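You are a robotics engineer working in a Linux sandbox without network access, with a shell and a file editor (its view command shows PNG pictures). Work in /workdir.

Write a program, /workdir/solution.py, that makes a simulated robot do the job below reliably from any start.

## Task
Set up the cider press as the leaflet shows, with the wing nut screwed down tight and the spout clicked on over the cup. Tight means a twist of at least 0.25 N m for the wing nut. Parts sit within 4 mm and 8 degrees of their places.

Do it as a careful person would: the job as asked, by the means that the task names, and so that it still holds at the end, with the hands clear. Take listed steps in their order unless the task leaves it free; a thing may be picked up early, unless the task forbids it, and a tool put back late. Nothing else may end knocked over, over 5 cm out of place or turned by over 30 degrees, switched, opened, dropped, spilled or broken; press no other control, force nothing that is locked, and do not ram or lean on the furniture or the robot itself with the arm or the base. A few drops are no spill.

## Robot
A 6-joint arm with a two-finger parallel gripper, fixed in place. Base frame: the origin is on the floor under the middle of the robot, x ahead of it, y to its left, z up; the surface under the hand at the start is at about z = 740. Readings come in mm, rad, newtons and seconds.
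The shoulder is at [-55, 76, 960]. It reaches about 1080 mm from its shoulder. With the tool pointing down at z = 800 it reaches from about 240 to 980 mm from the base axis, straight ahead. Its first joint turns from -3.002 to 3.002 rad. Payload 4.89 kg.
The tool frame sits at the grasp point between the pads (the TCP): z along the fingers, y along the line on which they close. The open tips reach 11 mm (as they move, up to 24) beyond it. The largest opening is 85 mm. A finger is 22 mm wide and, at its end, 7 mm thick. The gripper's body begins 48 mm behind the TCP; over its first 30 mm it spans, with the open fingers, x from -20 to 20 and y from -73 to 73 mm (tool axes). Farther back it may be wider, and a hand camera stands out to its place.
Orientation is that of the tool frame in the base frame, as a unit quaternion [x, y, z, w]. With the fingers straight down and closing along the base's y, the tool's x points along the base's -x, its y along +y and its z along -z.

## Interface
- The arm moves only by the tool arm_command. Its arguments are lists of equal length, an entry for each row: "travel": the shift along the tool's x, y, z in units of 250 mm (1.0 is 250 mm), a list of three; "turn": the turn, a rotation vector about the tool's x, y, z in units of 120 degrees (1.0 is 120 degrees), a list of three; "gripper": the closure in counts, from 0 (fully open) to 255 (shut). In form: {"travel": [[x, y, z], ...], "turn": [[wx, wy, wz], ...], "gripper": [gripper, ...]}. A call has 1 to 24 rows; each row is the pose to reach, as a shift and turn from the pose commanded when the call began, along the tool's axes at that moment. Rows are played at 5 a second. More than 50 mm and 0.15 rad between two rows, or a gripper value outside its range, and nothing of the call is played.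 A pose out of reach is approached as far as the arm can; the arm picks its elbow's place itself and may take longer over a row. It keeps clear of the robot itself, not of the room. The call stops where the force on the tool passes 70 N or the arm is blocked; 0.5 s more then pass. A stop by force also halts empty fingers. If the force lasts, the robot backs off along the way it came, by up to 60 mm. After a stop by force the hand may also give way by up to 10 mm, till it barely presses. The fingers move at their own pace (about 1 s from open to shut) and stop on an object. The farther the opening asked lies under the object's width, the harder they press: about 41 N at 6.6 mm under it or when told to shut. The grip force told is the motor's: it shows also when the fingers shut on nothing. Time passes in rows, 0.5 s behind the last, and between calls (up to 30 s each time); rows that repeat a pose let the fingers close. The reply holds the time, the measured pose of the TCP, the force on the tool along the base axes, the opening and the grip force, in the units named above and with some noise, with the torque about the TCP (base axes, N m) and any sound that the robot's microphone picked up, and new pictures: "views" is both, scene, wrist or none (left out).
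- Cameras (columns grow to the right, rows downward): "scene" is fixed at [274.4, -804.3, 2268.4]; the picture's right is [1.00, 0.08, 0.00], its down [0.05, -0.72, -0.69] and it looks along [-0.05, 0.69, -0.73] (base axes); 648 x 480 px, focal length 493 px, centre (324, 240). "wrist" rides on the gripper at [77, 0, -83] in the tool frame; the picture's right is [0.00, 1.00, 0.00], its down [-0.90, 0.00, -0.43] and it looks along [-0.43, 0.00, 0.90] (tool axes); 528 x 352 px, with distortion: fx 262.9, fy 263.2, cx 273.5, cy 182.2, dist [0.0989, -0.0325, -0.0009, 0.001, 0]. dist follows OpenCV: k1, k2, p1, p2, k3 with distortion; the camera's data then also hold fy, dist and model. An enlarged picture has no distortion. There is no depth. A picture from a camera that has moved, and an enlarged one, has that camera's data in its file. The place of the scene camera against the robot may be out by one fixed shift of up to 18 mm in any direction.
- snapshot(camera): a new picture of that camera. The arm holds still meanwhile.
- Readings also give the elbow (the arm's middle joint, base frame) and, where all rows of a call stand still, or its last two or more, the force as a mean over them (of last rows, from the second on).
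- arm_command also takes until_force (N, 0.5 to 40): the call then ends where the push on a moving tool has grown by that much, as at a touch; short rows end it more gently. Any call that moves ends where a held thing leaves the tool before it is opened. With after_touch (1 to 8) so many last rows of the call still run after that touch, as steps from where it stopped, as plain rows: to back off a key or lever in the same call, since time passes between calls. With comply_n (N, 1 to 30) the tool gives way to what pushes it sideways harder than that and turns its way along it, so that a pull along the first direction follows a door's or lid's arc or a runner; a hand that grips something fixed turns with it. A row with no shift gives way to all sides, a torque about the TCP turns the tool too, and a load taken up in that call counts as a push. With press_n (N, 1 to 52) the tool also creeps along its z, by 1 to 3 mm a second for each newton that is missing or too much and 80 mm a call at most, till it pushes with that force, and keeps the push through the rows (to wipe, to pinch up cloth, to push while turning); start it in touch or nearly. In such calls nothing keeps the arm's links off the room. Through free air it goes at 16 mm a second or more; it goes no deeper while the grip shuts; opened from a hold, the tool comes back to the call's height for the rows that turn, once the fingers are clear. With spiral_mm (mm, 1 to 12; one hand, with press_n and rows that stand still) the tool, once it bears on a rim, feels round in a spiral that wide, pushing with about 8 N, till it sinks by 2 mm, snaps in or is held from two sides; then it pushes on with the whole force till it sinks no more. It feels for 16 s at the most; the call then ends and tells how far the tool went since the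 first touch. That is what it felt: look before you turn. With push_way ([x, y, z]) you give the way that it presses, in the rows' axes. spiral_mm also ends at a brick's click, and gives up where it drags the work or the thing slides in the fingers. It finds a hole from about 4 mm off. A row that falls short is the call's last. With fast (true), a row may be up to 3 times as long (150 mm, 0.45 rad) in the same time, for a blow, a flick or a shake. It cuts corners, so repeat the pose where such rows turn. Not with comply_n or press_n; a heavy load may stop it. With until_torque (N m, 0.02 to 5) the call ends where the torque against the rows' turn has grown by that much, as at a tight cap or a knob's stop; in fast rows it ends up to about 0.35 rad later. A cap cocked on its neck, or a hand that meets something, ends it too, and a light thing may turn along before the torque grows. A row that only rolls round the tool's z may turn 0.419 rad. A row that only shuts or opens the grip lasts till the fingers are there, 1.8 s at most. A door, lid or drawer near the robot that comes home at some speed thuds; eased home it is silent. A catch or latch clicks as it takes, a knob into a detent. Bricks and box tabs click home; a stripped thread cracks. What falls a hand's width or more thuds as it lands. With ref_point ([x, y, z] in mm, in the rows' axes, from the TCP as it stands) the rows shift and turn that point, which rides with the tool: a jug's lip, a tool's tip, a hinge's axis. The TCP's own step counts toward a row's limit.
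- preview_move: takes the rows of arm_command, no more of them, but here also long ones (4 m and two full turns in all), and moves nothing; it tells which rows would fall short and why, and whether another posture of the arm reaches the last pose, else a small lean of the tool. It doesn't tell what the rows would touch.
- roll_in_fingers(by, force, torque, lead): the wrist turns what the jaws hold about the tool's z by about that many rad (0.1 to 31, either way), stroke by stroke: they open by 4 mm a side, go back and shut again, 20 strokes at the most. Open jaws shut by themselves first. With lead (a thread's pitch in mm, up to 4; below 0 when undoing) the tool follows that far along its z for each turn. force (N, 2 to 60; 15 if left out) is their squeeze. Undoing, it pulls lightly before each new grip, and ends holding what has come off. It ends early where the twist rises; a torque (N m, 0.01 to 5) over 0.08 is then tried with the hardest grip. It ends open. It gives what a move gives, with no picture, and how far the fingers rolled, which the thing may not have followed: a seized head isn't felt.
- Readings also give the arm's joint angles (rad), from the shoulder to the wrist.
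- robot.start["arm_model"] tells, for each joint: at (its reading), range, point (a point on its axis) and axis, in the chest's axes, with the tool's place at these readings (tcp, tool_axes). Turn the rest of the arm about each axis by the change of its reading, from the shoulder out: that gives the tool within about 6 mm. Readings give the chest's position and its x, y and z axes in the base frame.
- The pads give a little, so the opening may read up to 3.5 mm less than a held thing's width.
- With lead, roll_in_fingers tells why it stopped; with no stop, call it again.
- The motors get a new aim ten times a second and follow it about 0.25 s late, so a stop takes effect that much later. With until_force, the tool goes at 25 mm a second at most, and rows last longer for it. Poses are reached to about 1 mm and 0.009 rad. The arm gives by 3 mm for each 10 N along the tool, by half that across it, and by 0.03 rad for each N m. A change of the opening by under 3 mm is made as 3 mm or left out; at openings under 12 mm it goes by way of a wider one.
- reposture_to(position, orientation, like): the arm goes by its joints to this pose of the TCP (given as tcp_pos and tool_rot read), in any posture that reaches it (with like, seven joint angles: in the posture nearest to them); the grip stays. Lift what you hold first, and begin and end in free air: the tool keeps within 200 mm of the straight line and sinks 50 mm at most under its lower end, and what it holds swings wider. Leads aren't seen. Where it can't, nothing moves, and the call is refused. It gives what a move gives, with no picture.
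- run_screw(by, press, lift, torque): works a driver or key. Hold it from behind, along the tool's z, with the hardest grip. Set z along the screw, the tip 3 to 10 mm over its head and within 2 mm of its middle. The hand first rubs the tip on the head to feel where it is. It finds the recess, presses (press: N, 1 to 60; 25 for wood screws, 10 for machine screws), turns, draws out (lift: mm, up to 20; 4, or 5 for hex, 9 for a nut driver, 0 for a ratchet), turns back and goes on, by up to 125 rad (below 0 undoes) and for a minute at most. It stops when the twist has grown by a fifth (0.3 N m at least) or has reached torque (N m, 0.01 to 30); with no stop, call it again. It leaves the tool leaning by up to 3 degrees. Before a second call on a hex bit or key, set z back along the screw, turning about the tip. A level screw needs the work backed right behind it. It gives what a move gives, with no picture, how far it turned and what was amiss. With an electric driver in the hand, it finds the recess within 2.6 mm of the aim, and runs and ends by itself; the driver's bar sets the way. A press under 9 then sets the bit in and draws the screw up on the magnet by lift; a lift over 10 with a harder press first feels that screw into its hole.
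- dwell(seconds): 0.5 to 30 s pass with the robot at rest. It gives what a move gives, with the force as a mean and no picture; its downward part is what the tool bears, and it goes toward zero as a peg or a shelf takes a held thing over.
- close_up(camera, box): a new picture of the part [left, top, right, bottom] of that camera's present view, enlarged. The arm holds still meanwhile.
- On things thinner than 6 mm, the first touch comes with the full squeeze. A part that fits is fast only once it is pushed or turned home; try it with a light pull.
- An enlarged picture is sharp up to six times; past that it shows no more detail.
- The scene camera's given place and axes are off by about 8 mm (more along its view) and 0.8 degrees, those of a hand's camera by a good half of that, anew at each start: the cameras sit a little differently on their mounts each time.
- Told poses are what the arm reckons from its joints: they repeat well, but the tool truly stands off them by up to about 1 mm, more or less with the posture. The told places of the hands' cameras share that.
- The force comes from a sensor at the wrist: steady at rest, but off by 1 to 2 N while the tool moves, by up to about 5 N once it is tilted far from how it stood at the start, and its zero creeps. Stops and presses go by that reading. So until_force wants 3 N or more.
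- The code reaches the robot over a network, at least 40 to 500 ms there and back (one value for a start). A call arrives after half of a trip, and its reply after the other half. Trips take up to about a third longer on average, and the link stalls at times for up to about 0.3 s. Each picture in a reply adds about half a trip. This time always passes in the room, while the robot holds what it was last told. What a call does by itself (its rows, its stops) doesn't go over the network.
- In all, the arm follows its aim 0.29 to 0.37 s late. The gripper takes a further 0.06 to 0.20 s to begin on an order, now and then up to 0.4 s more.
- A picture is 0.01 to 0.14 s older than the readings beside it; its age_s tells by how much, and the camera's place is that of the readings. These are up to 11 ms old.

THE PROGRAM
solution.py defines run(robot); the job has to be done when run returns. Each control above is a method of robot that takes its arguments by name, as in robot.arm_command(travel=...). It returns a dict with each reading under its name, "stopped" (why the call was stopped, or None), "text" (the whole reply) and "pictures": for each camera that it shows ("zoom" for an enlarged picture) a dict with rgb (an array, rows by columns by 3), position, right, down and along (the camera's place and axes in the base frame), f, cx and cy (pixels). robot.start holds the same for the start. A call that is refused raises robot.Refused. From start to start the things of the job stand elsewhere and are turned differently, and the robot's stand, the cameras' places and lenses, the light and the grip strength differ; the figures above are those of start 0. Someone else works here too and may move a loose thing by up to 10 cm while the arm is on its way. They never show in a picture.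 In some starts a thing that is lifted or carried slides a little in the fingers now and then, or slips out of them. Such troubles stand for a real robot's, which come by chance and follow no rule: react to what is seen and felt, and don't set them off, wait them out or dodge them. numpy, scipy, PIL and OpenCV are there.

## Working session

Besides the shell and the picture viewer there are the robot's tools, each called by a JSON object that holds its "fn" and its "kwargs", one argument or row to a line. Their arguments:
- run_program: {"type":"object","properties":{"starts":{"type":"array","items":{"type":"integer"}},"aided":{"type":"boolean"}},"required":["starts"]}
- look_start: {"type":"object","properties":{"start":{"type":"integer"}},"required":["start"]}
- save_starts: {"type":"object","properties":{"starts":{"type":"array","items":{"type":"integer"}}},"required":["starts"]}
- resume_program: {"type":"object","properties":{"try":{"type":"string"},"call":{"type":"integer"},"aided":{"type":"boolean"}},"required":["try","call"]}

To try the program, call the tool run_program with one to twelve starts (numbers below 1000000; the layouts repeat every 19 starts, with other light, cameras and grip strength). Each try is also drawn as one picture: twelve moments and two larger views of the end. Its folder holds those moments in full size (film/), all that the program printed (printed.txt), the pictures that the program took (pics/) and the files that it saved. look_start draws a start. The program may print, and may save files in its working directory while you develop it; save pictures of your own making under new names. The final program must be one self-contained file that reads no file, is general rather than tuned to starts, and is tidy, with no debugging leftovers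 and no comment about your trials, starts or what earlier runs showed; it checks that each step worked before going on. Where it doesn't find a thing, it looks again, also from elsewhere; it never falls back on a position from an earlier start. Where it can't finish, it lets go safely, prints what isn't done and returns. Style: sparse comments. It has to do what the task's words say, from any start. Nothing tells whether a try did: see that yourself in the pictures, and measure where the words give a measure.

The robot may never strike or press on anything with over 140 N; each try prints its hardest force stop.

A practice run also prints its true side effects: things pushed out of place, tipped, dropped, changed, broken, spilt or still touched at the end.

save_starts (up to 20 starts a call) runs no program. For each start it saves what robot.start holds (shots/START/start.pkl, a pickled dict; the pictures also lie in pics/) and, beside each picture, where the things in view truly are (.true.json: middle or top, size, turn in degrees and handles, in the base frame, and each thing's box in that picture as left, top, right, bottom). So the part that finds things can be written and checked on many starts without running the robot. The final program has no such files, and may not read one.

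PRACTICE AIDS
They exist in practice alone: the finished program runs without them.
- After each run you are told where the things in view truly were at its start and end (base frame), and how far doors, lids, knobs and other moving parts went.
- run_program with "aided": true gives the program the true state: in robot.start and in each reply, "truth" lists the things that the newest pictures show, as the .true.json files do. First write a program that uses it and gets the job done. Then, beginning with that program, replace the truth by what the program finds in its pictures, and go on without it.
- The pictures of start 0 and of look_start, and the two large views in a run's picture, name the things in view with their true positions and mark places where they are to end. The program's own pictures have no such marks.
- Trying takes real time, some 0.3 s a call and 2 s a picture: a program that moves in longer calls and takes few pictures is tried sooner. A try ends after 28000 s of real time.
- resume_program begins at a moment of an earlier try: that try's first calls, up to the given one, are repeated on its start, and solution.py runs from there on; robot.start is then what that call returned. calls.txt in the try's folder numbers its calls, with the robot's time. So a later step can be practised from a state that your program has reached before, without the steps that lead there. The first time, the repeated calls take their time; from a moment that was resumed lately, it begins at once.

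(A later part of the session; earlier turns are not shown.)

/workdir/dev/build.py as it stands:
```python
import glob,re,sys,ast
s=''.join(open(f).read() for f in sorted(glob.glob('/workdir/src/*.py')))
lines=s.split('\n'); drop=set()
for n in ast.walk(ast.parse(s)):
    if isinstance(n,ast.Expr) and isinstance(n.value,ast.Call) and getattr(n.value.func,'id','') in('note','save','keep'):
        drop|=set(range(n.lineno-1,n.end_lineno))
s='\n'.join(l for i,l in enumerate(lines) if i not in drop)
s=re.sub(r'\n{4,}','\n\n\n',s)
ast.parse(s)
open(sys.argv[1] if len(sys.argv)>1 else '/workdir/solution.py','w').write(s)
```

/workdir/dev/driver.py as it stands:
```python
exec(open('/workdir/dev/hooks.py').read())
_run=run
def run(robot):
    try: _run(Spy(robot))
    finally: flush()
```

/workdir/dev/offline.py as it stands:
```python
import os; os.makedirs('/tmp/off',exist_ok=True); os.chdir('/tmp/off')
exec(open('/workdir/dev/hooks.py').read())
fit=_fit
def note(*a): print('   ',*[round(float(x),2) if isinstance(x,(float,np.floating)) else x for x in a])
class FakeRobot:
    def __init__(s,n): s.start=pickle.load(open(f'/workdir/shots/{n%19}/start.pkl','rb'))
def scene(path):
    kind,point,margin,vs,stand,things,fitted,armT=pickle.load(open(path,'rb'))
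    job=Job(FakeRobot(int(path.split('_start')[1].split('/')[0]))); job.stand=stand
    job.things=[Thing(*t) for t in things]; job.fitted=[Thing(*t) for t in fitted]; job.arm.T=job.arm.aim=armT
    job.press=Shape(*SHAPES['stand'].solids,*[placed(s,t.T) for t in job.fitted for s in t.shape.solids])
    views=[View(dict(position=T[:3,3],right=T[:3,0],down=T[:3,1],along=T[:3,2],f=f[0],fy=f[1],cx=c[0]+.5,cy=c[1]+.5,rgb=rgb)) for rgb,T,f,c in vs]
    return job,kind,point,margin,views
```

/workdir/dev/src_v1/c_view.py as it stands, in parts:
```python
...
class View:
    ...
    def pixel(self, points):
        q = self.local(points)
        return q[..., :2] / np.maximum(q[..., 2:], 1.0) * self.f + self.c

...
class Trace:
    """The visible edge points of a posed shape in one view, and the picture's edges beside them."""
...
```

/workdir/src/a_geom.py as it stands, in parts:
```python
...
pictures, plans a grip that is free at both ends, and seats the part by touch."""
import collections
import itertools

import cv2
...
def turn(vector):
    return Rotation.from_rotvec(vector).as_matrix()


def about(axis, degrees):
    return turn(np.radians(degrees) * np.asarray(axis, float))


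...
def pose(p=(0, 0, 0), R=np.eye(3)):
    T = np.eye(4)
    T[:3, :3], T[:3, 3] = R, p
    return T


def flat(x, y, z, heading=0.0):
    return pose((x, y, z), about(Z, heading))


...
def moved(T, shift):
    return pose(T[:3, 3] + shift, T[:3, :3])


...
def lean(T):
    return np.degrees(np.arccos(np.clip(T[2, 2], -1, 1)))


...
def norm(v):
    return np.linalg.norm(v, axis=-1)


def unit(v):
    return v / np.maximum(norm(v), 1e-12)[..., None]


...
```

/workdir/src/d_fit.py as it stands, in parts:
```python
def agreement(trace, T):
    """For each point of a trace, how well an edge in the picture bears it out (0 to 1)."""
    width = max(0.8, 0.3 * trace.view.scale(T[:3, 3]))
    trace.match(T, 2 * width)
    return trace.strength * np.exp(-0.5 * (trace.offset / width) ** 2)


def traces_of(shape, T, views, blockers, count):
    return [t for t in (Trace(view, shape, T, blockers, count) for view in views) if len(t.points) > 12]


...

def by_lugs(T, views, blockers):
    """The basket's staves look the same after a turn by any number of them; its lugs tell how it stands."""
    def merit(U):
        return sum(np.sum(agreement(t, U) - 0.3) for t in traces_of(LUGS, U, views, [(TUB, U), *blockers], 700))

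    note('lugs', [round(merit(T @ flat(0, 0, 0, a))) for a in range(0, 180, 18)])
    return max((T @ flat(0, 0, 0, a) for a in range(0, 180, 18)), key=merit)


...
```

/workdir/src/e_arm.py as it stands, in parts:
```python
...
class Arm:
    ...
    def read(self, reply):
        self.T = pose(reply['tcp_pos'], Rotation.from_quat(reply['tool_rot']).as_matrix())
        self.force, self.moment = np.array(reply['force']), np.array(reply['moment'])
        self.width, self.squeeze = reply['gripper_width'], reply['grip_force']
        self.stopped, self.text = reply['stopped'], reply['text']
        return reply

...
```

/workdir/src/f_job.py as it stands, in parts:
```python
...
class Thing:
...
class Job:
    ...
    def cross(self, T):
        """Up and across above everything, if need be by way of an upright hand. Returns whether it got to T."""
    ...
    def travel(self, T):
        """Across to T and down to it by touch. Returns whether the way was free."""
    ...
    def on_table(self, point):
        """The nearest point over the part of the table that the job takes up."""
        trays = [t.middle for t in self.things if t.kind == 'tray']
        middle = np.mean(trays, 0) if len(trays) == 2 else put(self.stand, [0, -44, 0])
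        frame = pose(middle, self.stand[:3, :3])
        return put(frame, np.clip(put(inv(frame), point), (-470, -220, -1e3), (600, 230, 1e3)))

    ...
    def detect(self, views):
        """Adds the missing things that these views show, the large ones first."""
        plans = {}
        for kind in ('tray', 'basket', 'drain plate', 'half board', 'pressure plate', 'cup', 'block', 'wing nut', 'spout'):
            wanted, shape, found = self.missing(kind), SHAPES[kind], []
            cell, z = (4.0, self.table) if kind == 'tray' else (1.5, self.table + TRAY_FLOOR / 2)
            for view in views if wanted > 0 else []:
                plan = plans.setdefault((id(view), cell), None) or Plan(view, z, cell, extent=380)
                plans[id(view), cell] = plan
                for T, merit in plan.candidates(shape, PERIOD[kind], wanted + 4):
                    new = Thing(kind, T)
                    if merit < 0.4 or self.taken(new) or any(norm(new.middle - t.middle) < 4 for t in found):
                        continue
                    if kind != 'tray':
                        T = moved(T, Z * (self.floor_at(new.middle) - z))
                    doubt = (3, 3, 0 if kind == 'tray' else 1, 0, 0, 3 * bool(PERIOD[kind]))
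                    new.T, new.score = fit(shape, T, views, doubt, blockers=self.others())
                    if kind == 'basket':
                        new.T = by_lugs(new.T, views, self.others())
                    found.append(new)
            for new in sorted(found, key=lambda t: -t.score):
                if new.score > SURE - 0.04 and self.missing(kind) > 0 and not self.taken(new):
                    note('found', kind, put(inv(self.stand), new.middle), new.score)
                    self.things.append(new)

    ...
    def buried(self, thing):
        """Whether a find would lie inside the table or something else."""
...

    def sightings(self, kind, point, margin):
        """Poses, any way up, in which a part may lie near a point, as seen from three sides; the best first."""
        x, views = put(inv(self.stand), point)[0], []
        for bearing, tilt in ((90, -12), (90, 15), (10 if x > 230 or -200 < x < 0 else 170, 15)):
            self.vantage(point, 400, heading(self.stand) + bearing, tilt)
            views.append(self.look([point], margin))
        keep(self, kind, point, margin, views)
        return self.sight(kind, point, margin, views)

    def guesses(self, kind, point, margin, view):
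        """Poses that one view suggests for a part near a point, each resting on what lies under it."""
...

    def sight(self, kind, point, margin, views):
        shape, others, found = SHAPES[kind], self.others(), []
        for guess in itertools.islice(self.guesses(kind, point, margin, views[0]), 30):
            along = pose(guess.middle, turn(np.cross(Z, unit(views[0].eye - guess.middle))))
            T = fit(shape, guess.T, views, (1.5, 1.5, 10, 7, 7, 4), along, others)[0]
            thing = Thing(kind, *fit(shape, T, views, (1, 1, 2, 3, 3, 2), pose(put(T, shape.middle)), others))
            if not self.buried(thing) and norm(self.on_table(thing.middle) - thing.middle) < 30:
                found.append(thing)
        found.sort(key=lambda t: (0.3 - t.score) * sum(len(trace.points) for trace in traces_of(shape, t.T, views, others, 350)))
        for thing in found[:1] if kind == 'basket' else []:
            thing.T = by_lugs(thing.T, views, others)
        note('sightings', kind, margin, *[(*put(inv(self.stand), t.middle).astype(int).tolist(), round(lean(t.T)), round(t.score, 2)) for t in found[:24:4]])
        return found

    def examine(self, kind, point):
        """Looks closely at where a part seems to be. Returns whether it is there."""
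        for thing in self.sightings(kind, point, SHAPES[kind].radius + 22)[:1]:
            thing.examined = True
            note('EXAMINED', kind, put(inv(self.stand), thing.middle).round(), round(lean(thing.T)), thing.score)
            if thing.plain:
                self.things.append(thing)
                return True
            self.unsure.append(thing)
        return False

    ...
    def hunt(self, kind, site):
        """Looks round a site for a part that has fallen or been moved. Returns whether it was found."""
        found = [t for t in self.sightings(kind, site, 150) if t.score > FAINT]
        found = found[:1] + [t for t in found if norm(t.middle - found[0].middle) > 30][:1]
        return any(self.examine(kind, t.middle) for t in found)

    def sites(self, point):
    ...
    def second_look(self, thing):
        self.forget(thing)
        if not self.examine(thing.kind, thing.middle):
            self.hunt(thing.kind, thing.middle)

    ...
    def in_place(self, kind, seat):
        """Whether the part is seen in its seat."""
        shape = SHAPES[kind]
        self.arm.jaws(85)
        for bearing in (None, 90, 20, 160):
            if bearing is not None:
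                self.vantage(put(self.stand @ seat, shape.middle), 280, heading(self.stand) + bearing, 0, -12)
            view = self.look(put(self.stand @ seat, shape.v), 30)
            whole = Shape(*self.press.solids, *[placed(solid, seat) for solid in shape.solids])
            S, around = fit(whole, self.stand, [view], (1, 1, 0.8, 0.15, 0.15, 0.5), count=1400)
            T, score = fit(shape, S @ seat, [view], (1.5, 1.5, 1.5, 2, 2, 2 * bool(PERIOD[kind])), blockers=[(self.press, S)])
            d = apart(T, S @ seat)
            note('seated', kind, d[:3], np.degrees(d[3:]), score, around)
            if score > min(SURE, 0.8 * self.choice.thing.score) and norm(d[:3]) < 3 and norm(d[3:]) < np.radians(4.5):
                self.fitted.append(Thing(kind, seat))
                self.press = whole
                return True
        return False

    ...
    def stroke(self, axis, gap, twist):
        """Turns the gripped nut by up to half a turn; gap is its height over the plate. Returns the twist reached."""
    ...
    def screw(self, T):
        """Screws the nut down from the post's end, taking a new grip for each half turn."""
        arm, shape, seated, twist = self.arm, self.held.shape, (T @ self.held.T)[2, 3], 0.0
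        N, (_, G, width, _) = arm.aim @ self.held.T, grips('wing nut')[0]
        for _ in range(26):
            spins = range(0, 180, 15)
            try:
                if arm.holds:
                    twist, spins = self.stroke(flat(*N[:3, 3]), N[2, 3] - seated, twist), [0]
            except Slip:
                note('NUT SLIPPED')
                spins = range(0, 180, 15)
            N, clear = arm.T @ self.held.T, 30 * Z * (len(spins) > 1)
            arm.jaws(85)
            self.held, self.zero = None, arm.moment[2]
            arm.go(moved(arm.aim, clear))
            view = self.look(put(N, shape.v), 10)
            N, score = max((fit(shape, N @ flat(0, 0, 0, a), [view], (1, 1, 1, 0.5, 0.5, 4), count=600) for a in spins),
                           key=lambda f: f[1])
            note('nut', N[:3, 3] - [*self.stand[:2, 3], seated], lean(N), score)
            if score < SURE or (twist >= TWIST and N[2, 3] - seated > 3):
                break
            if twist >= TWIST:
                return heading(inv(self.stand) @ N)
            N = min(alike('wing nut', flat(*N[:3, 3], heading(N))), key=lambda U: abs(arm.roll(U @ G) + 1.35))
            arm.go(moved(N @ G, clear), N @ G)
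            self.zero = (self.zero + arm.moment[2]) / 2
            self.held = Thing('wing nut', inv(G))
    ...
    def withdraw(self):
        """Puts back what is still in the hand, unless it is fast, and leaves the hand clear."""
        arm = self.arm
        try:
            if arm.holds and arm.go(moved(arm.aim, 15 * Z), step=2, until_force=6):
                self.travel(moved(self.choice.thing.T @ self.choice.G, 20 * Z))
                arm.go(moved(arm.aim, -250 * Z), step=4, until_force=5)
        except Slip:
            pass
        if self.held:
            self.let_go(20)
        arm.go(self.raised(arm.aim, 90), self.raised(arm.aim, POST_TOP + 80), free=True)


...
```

```bash
cd /workdir; cp -r src dev/src_v2; python3 dev/build.py dev/fallback2.py; python3 - <<'E'
import re
p='/workdir/src/f_job.py'; s=open(p).read()
s=s.replace('''    def sightings(self, kind, point, margin):
''','''    def sightings(self, kind, point, margin, hints=()):
''').replace('''        return self.sight(kind, point, margin, views)
''','''        return self.sight(kind, point, margin, views, hints)
''')
old=s[s.index("    def sight(self, kind, point, margin, views):"):s.index("        note('sightings'")]
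new='''    def sight(self, kind, point, margin, views, hints=()):
        def evidence(thing):
            return (thing.score - 0.3) * sum(len(t.points) for t in traces_of(shape, thing.T, views, others, 350))

        def settled(T):
            return fit(shape, T, views, (1, 1, 2, 3, 3, 2), pose(put(T, shape.middle)), others)

        shape, others, found = SHAPES[kind], self.others(), []
        for guess in [*hints, *itertools.islice(self.guesses(kind, point, margin, views[0]), 30)]:
            along = pose(guess.middle, turn(np.cross(Z, unit(views[0].eye - guess.middle))))
            thing = Thing(kind, *settled(fit(shape, guess.T, views, (1.5, 1.5, 10, 7, 7, 4), along, others)[0]))
            if not self.buried(thing) and norm(self.on_table(thing.middle) - thing.middle) < 30:
                found.append(thing)
        found.sort(key=evidence, reverse=True)
        if kind == 'basket':
            over = pose(2 * shape.middle * Z, about(X, 180))
            turned = [by_lugs(settled(t.T @ U)[0], views, others) for t in found[:3] for U in (np.eye(4), over)]
            found = sorted((Thing(kind, *settled(T)) for T in turned), key=evidence, reverse=True) + found[3:]
'''
s=s.replace(old,new)
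s=s.replace('''    def examine(self, kind, point):
''','''    def examine(self, kind, point, hints=()):
''').replace("SHAPES[kind].radius + 22)[:1]:","SHAPES[kind].radius + 22, hints)[:1]:")
s=s.replace('''        found = found[:1] + [t for t in found if norm(t.middle - found[0].middle) > 30][:1]
        return any(self.examine(kind, t.middle) for t in found)
''','''        places = found[:1] + [t for t in found if norm(t.middle - found[0].middle) > 30][:1]
        return any(self.examine(kind, p.middle, [t for t in found if norm(t.middle - p.middle) <= 30][:4]) for p in places)
''')
s=s.replace('''        if not self.examine(thing.kind, thing.middle):
            self.hunt''','''        if not self.examine(thing.kind, thing.middle, [thing]):
            self.hunt''')
open(p,'w').write(s)
E
ls runs/030_start48/sight*; cat > /tmp/t48.py <<'E'
exec(open('/workdir/dev/offline.py').read())
import sys,time
prev=None
for n in (21,24,27,30):
    job,kind,point,margin,views=scene('/workdir/runs/030_start48/sight_%03d.pkl'%n)
    t0=time.time()
    hints=[t for t in prev if norm(t.middle-prev[0].middle)<=30][:4] if prev and margin<140 else []
    f=job.sight(kind,point,margin,views,hints)
    print(n,kind,margin,time.time()-t0,[(put(inv(job.stand),t.middle).round().tolist(),round(lean(t.T)),round(t.score,2)) for t in f[:6]])
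    if margin>140: prev=f
E
python3 /tmp/t48.py 2>&1 | grep -v lugs
```

```text
runs/030_start48/sight_021.pkl
runs/030_start48/sight_024.pkl
runs/030_start48/sight_027.pkl
runs/030_start48/sight_030.pkl
runs/030_start48/sight_033.pkl
runs/030_start48/sight_036.pkl
runs/030_start48/sight_039.pkl
runs/030_start48/sight_047.pkl
runs/030_start48/sight_066.pkl
runs/030_start48/sight_069.pkl
runs/030_start48/sight_084.pkl
runs/030_start48/sight_087.pkl
runs/030_start48/sight_129.pkl
    sightings basket 150 (-218, -9, 61, 19, 0.63) (-219, -9, 61, 161, 0.63) (-218, -9, 61, 19, 0.57) (-212, -15, 63, 32, 0.27) (-236, -25, 39, 2, 0.18) (-352, -55, 74, 86, 0.12)
21 basket 150 15.635987043380737 [([-219.0, -10.0, 61.0], 19, 0.63), ([-219.0, -10.0, 61.0], 19, 0.62), ([-219.0, -10.0, 61.0], 19, 0.62), ([-219.0, -10.0, 62.0], 161, 0.63), ([-219.0, -10.0, 62.0], 161, 0.63), ([-219.0, -10.0, 62.0], 161, 0.63)]
    sightings basket 103.96 (-219, -9, 61, 19, 0.62) (-219, -9, 61, 161, 0.6) (-227, -2, 52, 157, 0.26) (-224, -20, 59, 15, 0.23) (-224, -24, 59, 15, 0.2) (-205, -30, 71, 96, 0.21)
24 basket 103.95913615943009 19.78170156478882 [([-219.0, -10.0, 61.0], 19, 0.62), ([-219.0, -10.0, 61.0], 19, 0.62), ([-219.0, -10.0, 61.0], 19, 0.62), ([-219.0, -10.0, 61.0], 161, 0.6), ([-219.0, -10.0, 61.0], 161, 0.6), ([-219.0, -10.0, 61.0], 161, 0.6)]
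    sightings basket 150 (-219, -9, 61, 19, 0.65) (-219, -9, 61, 161, 0.65) (-219, -9, 61, 19, 0.59) (-218, 1, 61, 142, 0.27) (-224, -27, 52, 19, 0.2) (-351, -52, 74, 94, 0.12)
27 basket 150 15.020301103591919 [([-219.0, -10.0, 61.0], 19, 0.65), ([-219.0, -10.0, 61.0], 19, 0.64), ([-219.0, -10.0, 61.0], 19, 0.64), ([-219.0, -10.0, 61.0], 161, 0.65), ([-219.0, -10.0, 61.0], 161, 0.65), ([-219.0, -10.0, 61.0], 161, 0.65)]
    sightings basket 103.96 (-219, -9, 61, 19, 0.62) (-219, -9, 61, 161, 0.6) (-220, -4, 56, 23, 0.33) (-219, 0, 47, 162, 0.24) (-223, -21, 61, 14, 0.22) (-204, -14, 46, 171, 0.2)
30 basket 103.95913615943009 17.743127822875977 [([-219.0, -10.0, 61.0], 19, 0.62), ([-219.0, -10.0, 61.0], 19, 0.62), ([-219.0, -10.0, 61.0], 19, 0.62), ([-219.0, -10.0, 61.0], 161, 0.6), ([-219.0, -10.0, 61.0], 161, 0.6), ([-219.0, -10.0, 61.0], 161, 0.6)]
```

```bash
cd /workdir; cat > /tmp/t48.py <<'E'
exec(open('/workdir/dev/offline.py').read())
import sys,time
job,kind,point,margin,views=scene('/workdir/runs/030_start48/sight_021.pkl')
prev=job.sight(kind,point,margin,views)
job,kind,point,margin,views=scene('/workdir/runs/030_start48/sight_024.pkl')
f=job.sight(kind,point,margin,views,prev[:4])
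rows=[]
for t in (f[0],f[3]):
    ims=[]
    tr=traces_of(t.shape,t.T,views,job.others(),350)
    print(lean(t.T),t.score,[(len(x.points),round(float(agreement(x,t.T).mean()),2)) for x in tr])
    for v in views:
        im=(255*(v.rgb/255.)**0.8).astype(np.uint8)[...,::-1].copy()
        x=Trace(v,t.shape,t.T,job.others(),count=900); a=agreement(x,t.T)
        for p,s in zip(v.pixel(put(t.T,x.points)),a): cv2.circle(im,tuple(np.round(p*8).astype(int)),6,(0,int(255*s),int(255*(1-s))),-1,cv2.LINE_AA,3)
        ims.append(im)
    rows.append(np.hstack(ims))
cv2.imwrite('/tmp/b48.png',np.vstack(rows))
E
python3 /tmp/t48.py 2>&1 | grep -v lugs
```

```text
    sightings basket 150 (-218, -9, 61, 19, 0.63) (-219, -9, 61, 161, 0.63) (-218, -9, 61, 19, 0.57) (-212, -15, 63, 32, 0.27) (-236, -25, 39, 2, 0.18) (-352, -55, 74, 86, 0.12)
    sightings basket 103.96 (-219, -9, 61, 19, 0.62) (-219, -9, 61, 161, 0.6) (-227, -2, 52, 157, 0.26) (-224, -20, 59, 15, 0.23) (-224, -24, 59, 15, 0.2) (-205, -30, 71, 96, 0.21)
19.367199203660157 0.6212890534331117 [(679, 0.64), (704, 0.64), (892, 0.6)]
160.74003123374303 0.6033939305239079 [(659, 0.61), (683, 0.63), (867, 0.58)]
```

View /tmp/b48.png

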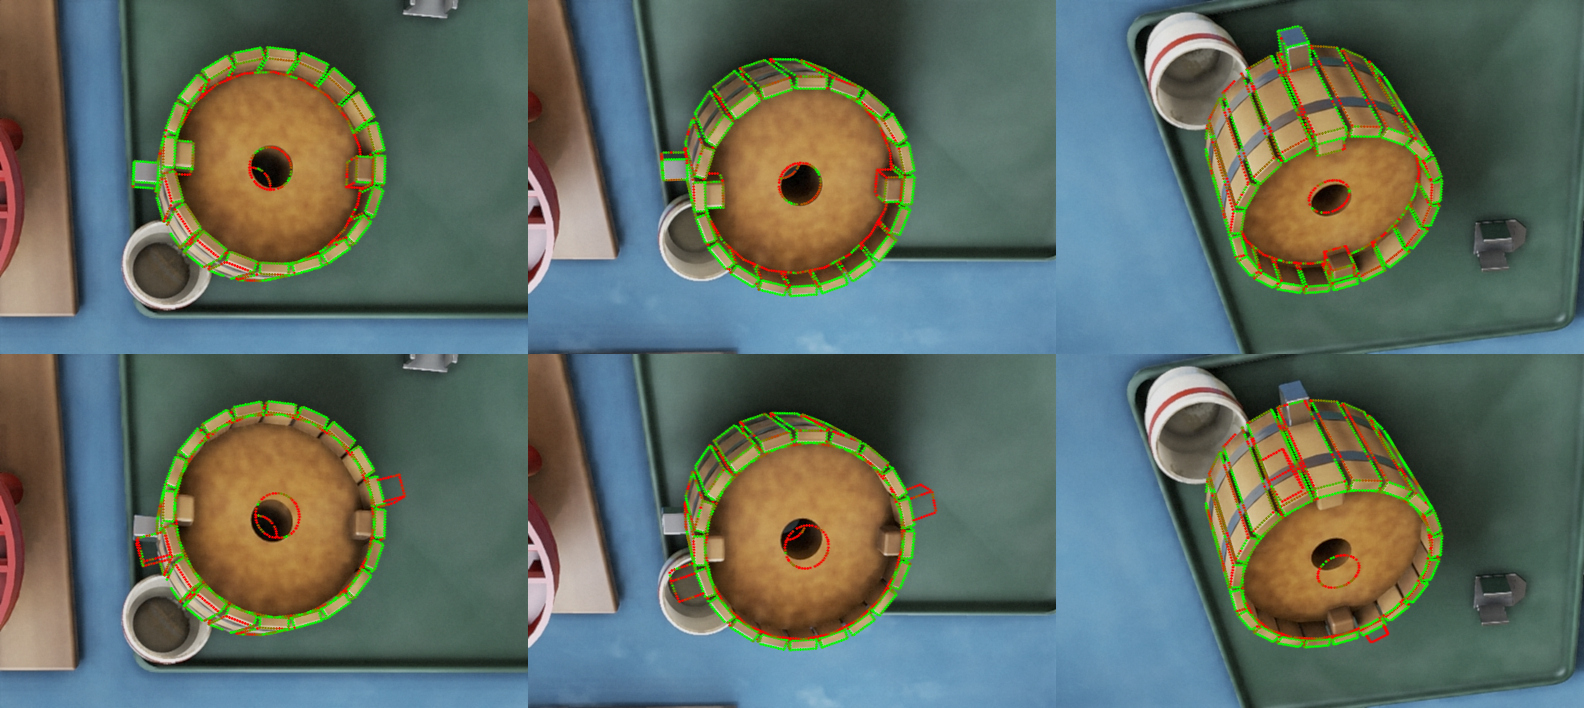

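```bash
cd /workdir; python3 - <<'E'
p='/workdir/src/f_job.py'; s=open(p).read()
old=s[s.index("    def sight(self, kind, point, margin, views, hints=()):"):s.index("        note('sightings'")]
new='''    def sight(self, kind, point, margin, views, hints=()):
        shape, others, found = SHAPES[kind], self.others(), []
        for guess in [*hints, *itertools.islice(self.guesses(kind, point, margin, views[0]), 30)]:
            along = pose(guess.middle, turn(np.cross(Z, unit(views[0].eye - guess.middle))))
            T = fit(shape, guess.T, views, (1.5, 1.5, 10, 7, 7, 4), along, others)[0]
            thing = Thing(kind, *fit(shape, T, views, (1, 1, 2, 3, 3, 2), pose(put(T, shape.middle)), others))
            if not self.buried(thing) and norm(self.on_table(thing.middle) - thing.middle) < 30:
                found.append(thing)
        found.sort(key=lambda t: (0.3 - t.score) * sum(len(trace.points) for trace in traces_of(shape, t.T, views, others, 350)))
        for thing in found[:1] if kind == 'basket' else []:
            thing.T = by_lugs([thing.T, thing.T @ pose(2 * shape.middle, about(X, 180))], views, others)
'''
s=s.replace(old,new)
s=s.replace("by_lugs(new.T, views","by_lugs([new.T], views").replace("thing.T = by_lugs(thing.T, views, others)","thing.T = by_lugs([thing.T], views, others)")
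open(p,'w').write(s)
p='/workdir/src/d_fit.py'; s=open(p).read()
s=s.replace("def by_lugs(T, views, blockers):","def by_lugs(poses, views, blockers):")
s=s.replace("note('lugs', [round(merit(T @ flat(0, 0, 0, a))) for a in range(0, 180, 18)])","note('lugs', [round(merit(T @ flat(0, 0, 0, a))) for T in poses for a in range(0, 180, 18)])")
s=s.replace("return max((T @ flat(0, 0, 0, a) for a in range(0, 180, 18)), key=merit)","return max((T @ flat(0, 0, 0, a) for T in poses for a in range(0, 180, 18)), key=merit)")
open(p,'w').write(s)
E
grep -n by_lugs src/*.py; cat > /tmp/t48.py <<'E'
exec(open('/workdir/dev/offline.py').read())
import sys,time
print(SHAPES['basket'].middle)
prev=None
for n in (21,24,27,30):
    job,kind,point,margin,views=scene('/workdir/runs/030_start48/sight_%03d.pkl'%n)
    t0=time.time()
    hints=[t for t in prev if norm(t.middle-prev[0].middle)<=30][:4] if prev and margin<140 else []
    f=job.sight(kind,point,margin,views,hints)
    print(n,kind,margin,time.time()-t0,[(put(inv(job.stand),t.middle).round().tolist(),round(lean(t.T)),round(t.score,2)) for t in f[:3]])
    if margin>140: prev=f
E
python3 /tmp/t48.py 2>&1
```

```text
src/d_fit.py:67:def by_lugs(poses, views, blockers):
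src/f_job.py:214:                        new.T = by_lugs([new.T], views, self.others())
src/f_job.py:286:            thing.T = by_lugs([thing.T, thing.T @ pose(2 * shape.middle, about(X, 180))], views, others)
src/f_job.py:348:            thing.T = by_lugs([thing.T], views, others)
[ 0.   0.  37.5]
    lugs [-8, -10, -19, -24, -41, -40, -33, -35, -34, -26, -25, -42, -41, -34, -45, -36, -33, -36, -15, 88]
    sightings basket 150 (-219, -9, 61, 19, 0.63) (-218, -9, 61, 19, 0.57) (-224, -16, 45, 3, 0.28) (-226, -26, 56, 22, 0.2) (-350, -47, 74, 86, 0.13)
21 basket 150 13.26395869255066 [([-219.0, -10.0, 62.0], 19, 0.63), ([-219.0, -10.0, 62.0], 161, 0.62), ([-219.0, -10.0, 62.0], 161, 0.61)]
    lugs [134, -25, -52, -66, -45, -62, -68, -64, -58, -48, -42, -57, -51, -52, -55, -50, -61, -43, -52, -43]
    sightings basket 103.96 (-219, -9, 61, 19, 0.62) (-210, -9, 54, 156, 0.33) (-231, -22, 56, 165, 0.24) (-230, -24, 61, 161, 0.21) (-225, -30, 48, 3, 0.19) (-206, -38, 74, 86, 0.19)
24 basket 103.95913615943009 17.11956524848938 [([-219.0, -10.0, 61.0], 19, 0.62), ([-219.0, -10.0, 61.0], 161, 0.6), ([-219.0, -10.0, 61.0], 161, 0.6)]
    lugs [-17, -8, -17, -22, -38, -43, -34, -41, -32, -22, -28, -42, -38, -30, -43, -38, -45, -35, -17, 88]
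    sightings basket 150 (-219, -9, 61, 19, 0.65) (-219, -9, 61, 19, 0.59) (-224, -14, 46, 6, 0.29) (-240, -18, 37, 3, 0.21) (-353, -41, 73, 90, 0.15)
27 basket 150 12.633783102035522 [([-219.0, -10.0, 61.0], 19, 0.65), ([-219.0, -10.0, 61.0], 161, 0.64), ([-219.0, -10.0, 61.0], 161, 0.62)]
    lugs [132, -21, -49, -55, -38, -76, -59, -55, -56, -39, -41, -51, -55, -50, -56, -51, -64, -48, -54, -40]
    sightings basket 103.96 (-219, -9, 61, 19, 0.62) (-212, -9, 58, 155, 0.33) (-222, -18, 48, 176, 0.26) (-210, -18, 54, 160, 0.22) (-232, -21, 56, 157, 0.21) (-222, -29, 46, 12, 0.19)
30 basket 103.95913615943009 17.0669002532959 [([-219.0, -10.0, 61.0], 19, 0.62), ([-219.0, -10.0, 61.0], 161, 0.6), ([-219.0, -10.0, 61.0], 19, 0.58)]
```

```bash
cd /workdir; python3 - <<'E'
p='/workdir/src/f_job.py'; s=open(p).read()
s=s.replace('''            try:
                if arm.holds:
                    twist, spins = self.stroke(flat(*N[:3, 3]), N[2, 3] - seated, twist), [0]
            except Slip:
                note('NUT SLIPPED')
                spins = range(0, 180, 15)
''','''            if arm.holds:
                with contextlib.suppress(Slip):
                    twist, spins = self.stroke(flat(*N[:3, 3]), N[2, 3] - seated, twist), [0]
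''')
s=s.replace("note('nut', N[:3, 3]","note('nut' if len(spins) == 1 else 'NUT LOOSE', N[:3, 3]")
s=s.replace('''        try:
            if arm.holds and arm.go(moved(arm.aim, 15 * Z), step=2, until_force=6):
                self.travel(moved(self.choice.thing.T @ self.choice.G, 20 * Z))
                arm.go(moved(arm.aim, -250 * Z), step=4, until_force=5)
        except Slip:
            pass
''','''        with contextlib.suppress(Slip):
            if arm.holds and arm.go(moved(arm.aim, 15 * Z), step=2, until_force=6):
                self.travel(moved(self.choice.thing.T @ self.choice.G, 20 * Z))
                arm.go(moved(arm.aim, -250 * Z), step=4, until_force=5)
''')
s=s.replace("S, around = fit(whole, self.stand, [view], (1, 1, 0.8, 0.15, 0.15, 0.5), count=1400)","S = fit(whole, self.stand, [view], (1, 1, 0.8, 0.15, 0.15, 0.5), count=1400)[0]").replace("score, around)","score)")
open(p,'w').write(s)
p='/workdir/src/a_geom.py'; s=open(p).read()
s=s.replace("import collections\n","import collections\nimport contextlib\n")
open(p,'w').write(s)
E
python3 dev/build.py /tmp/built.py; python3 -m pyflakes /tmp/built.py 2>&1 | head; wc /tmp/built.py; cp dev/driver.py solution.py
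```

```text
python3.13: No module named pyflakes
 1704 11018 84577 /tmp/built.py
```

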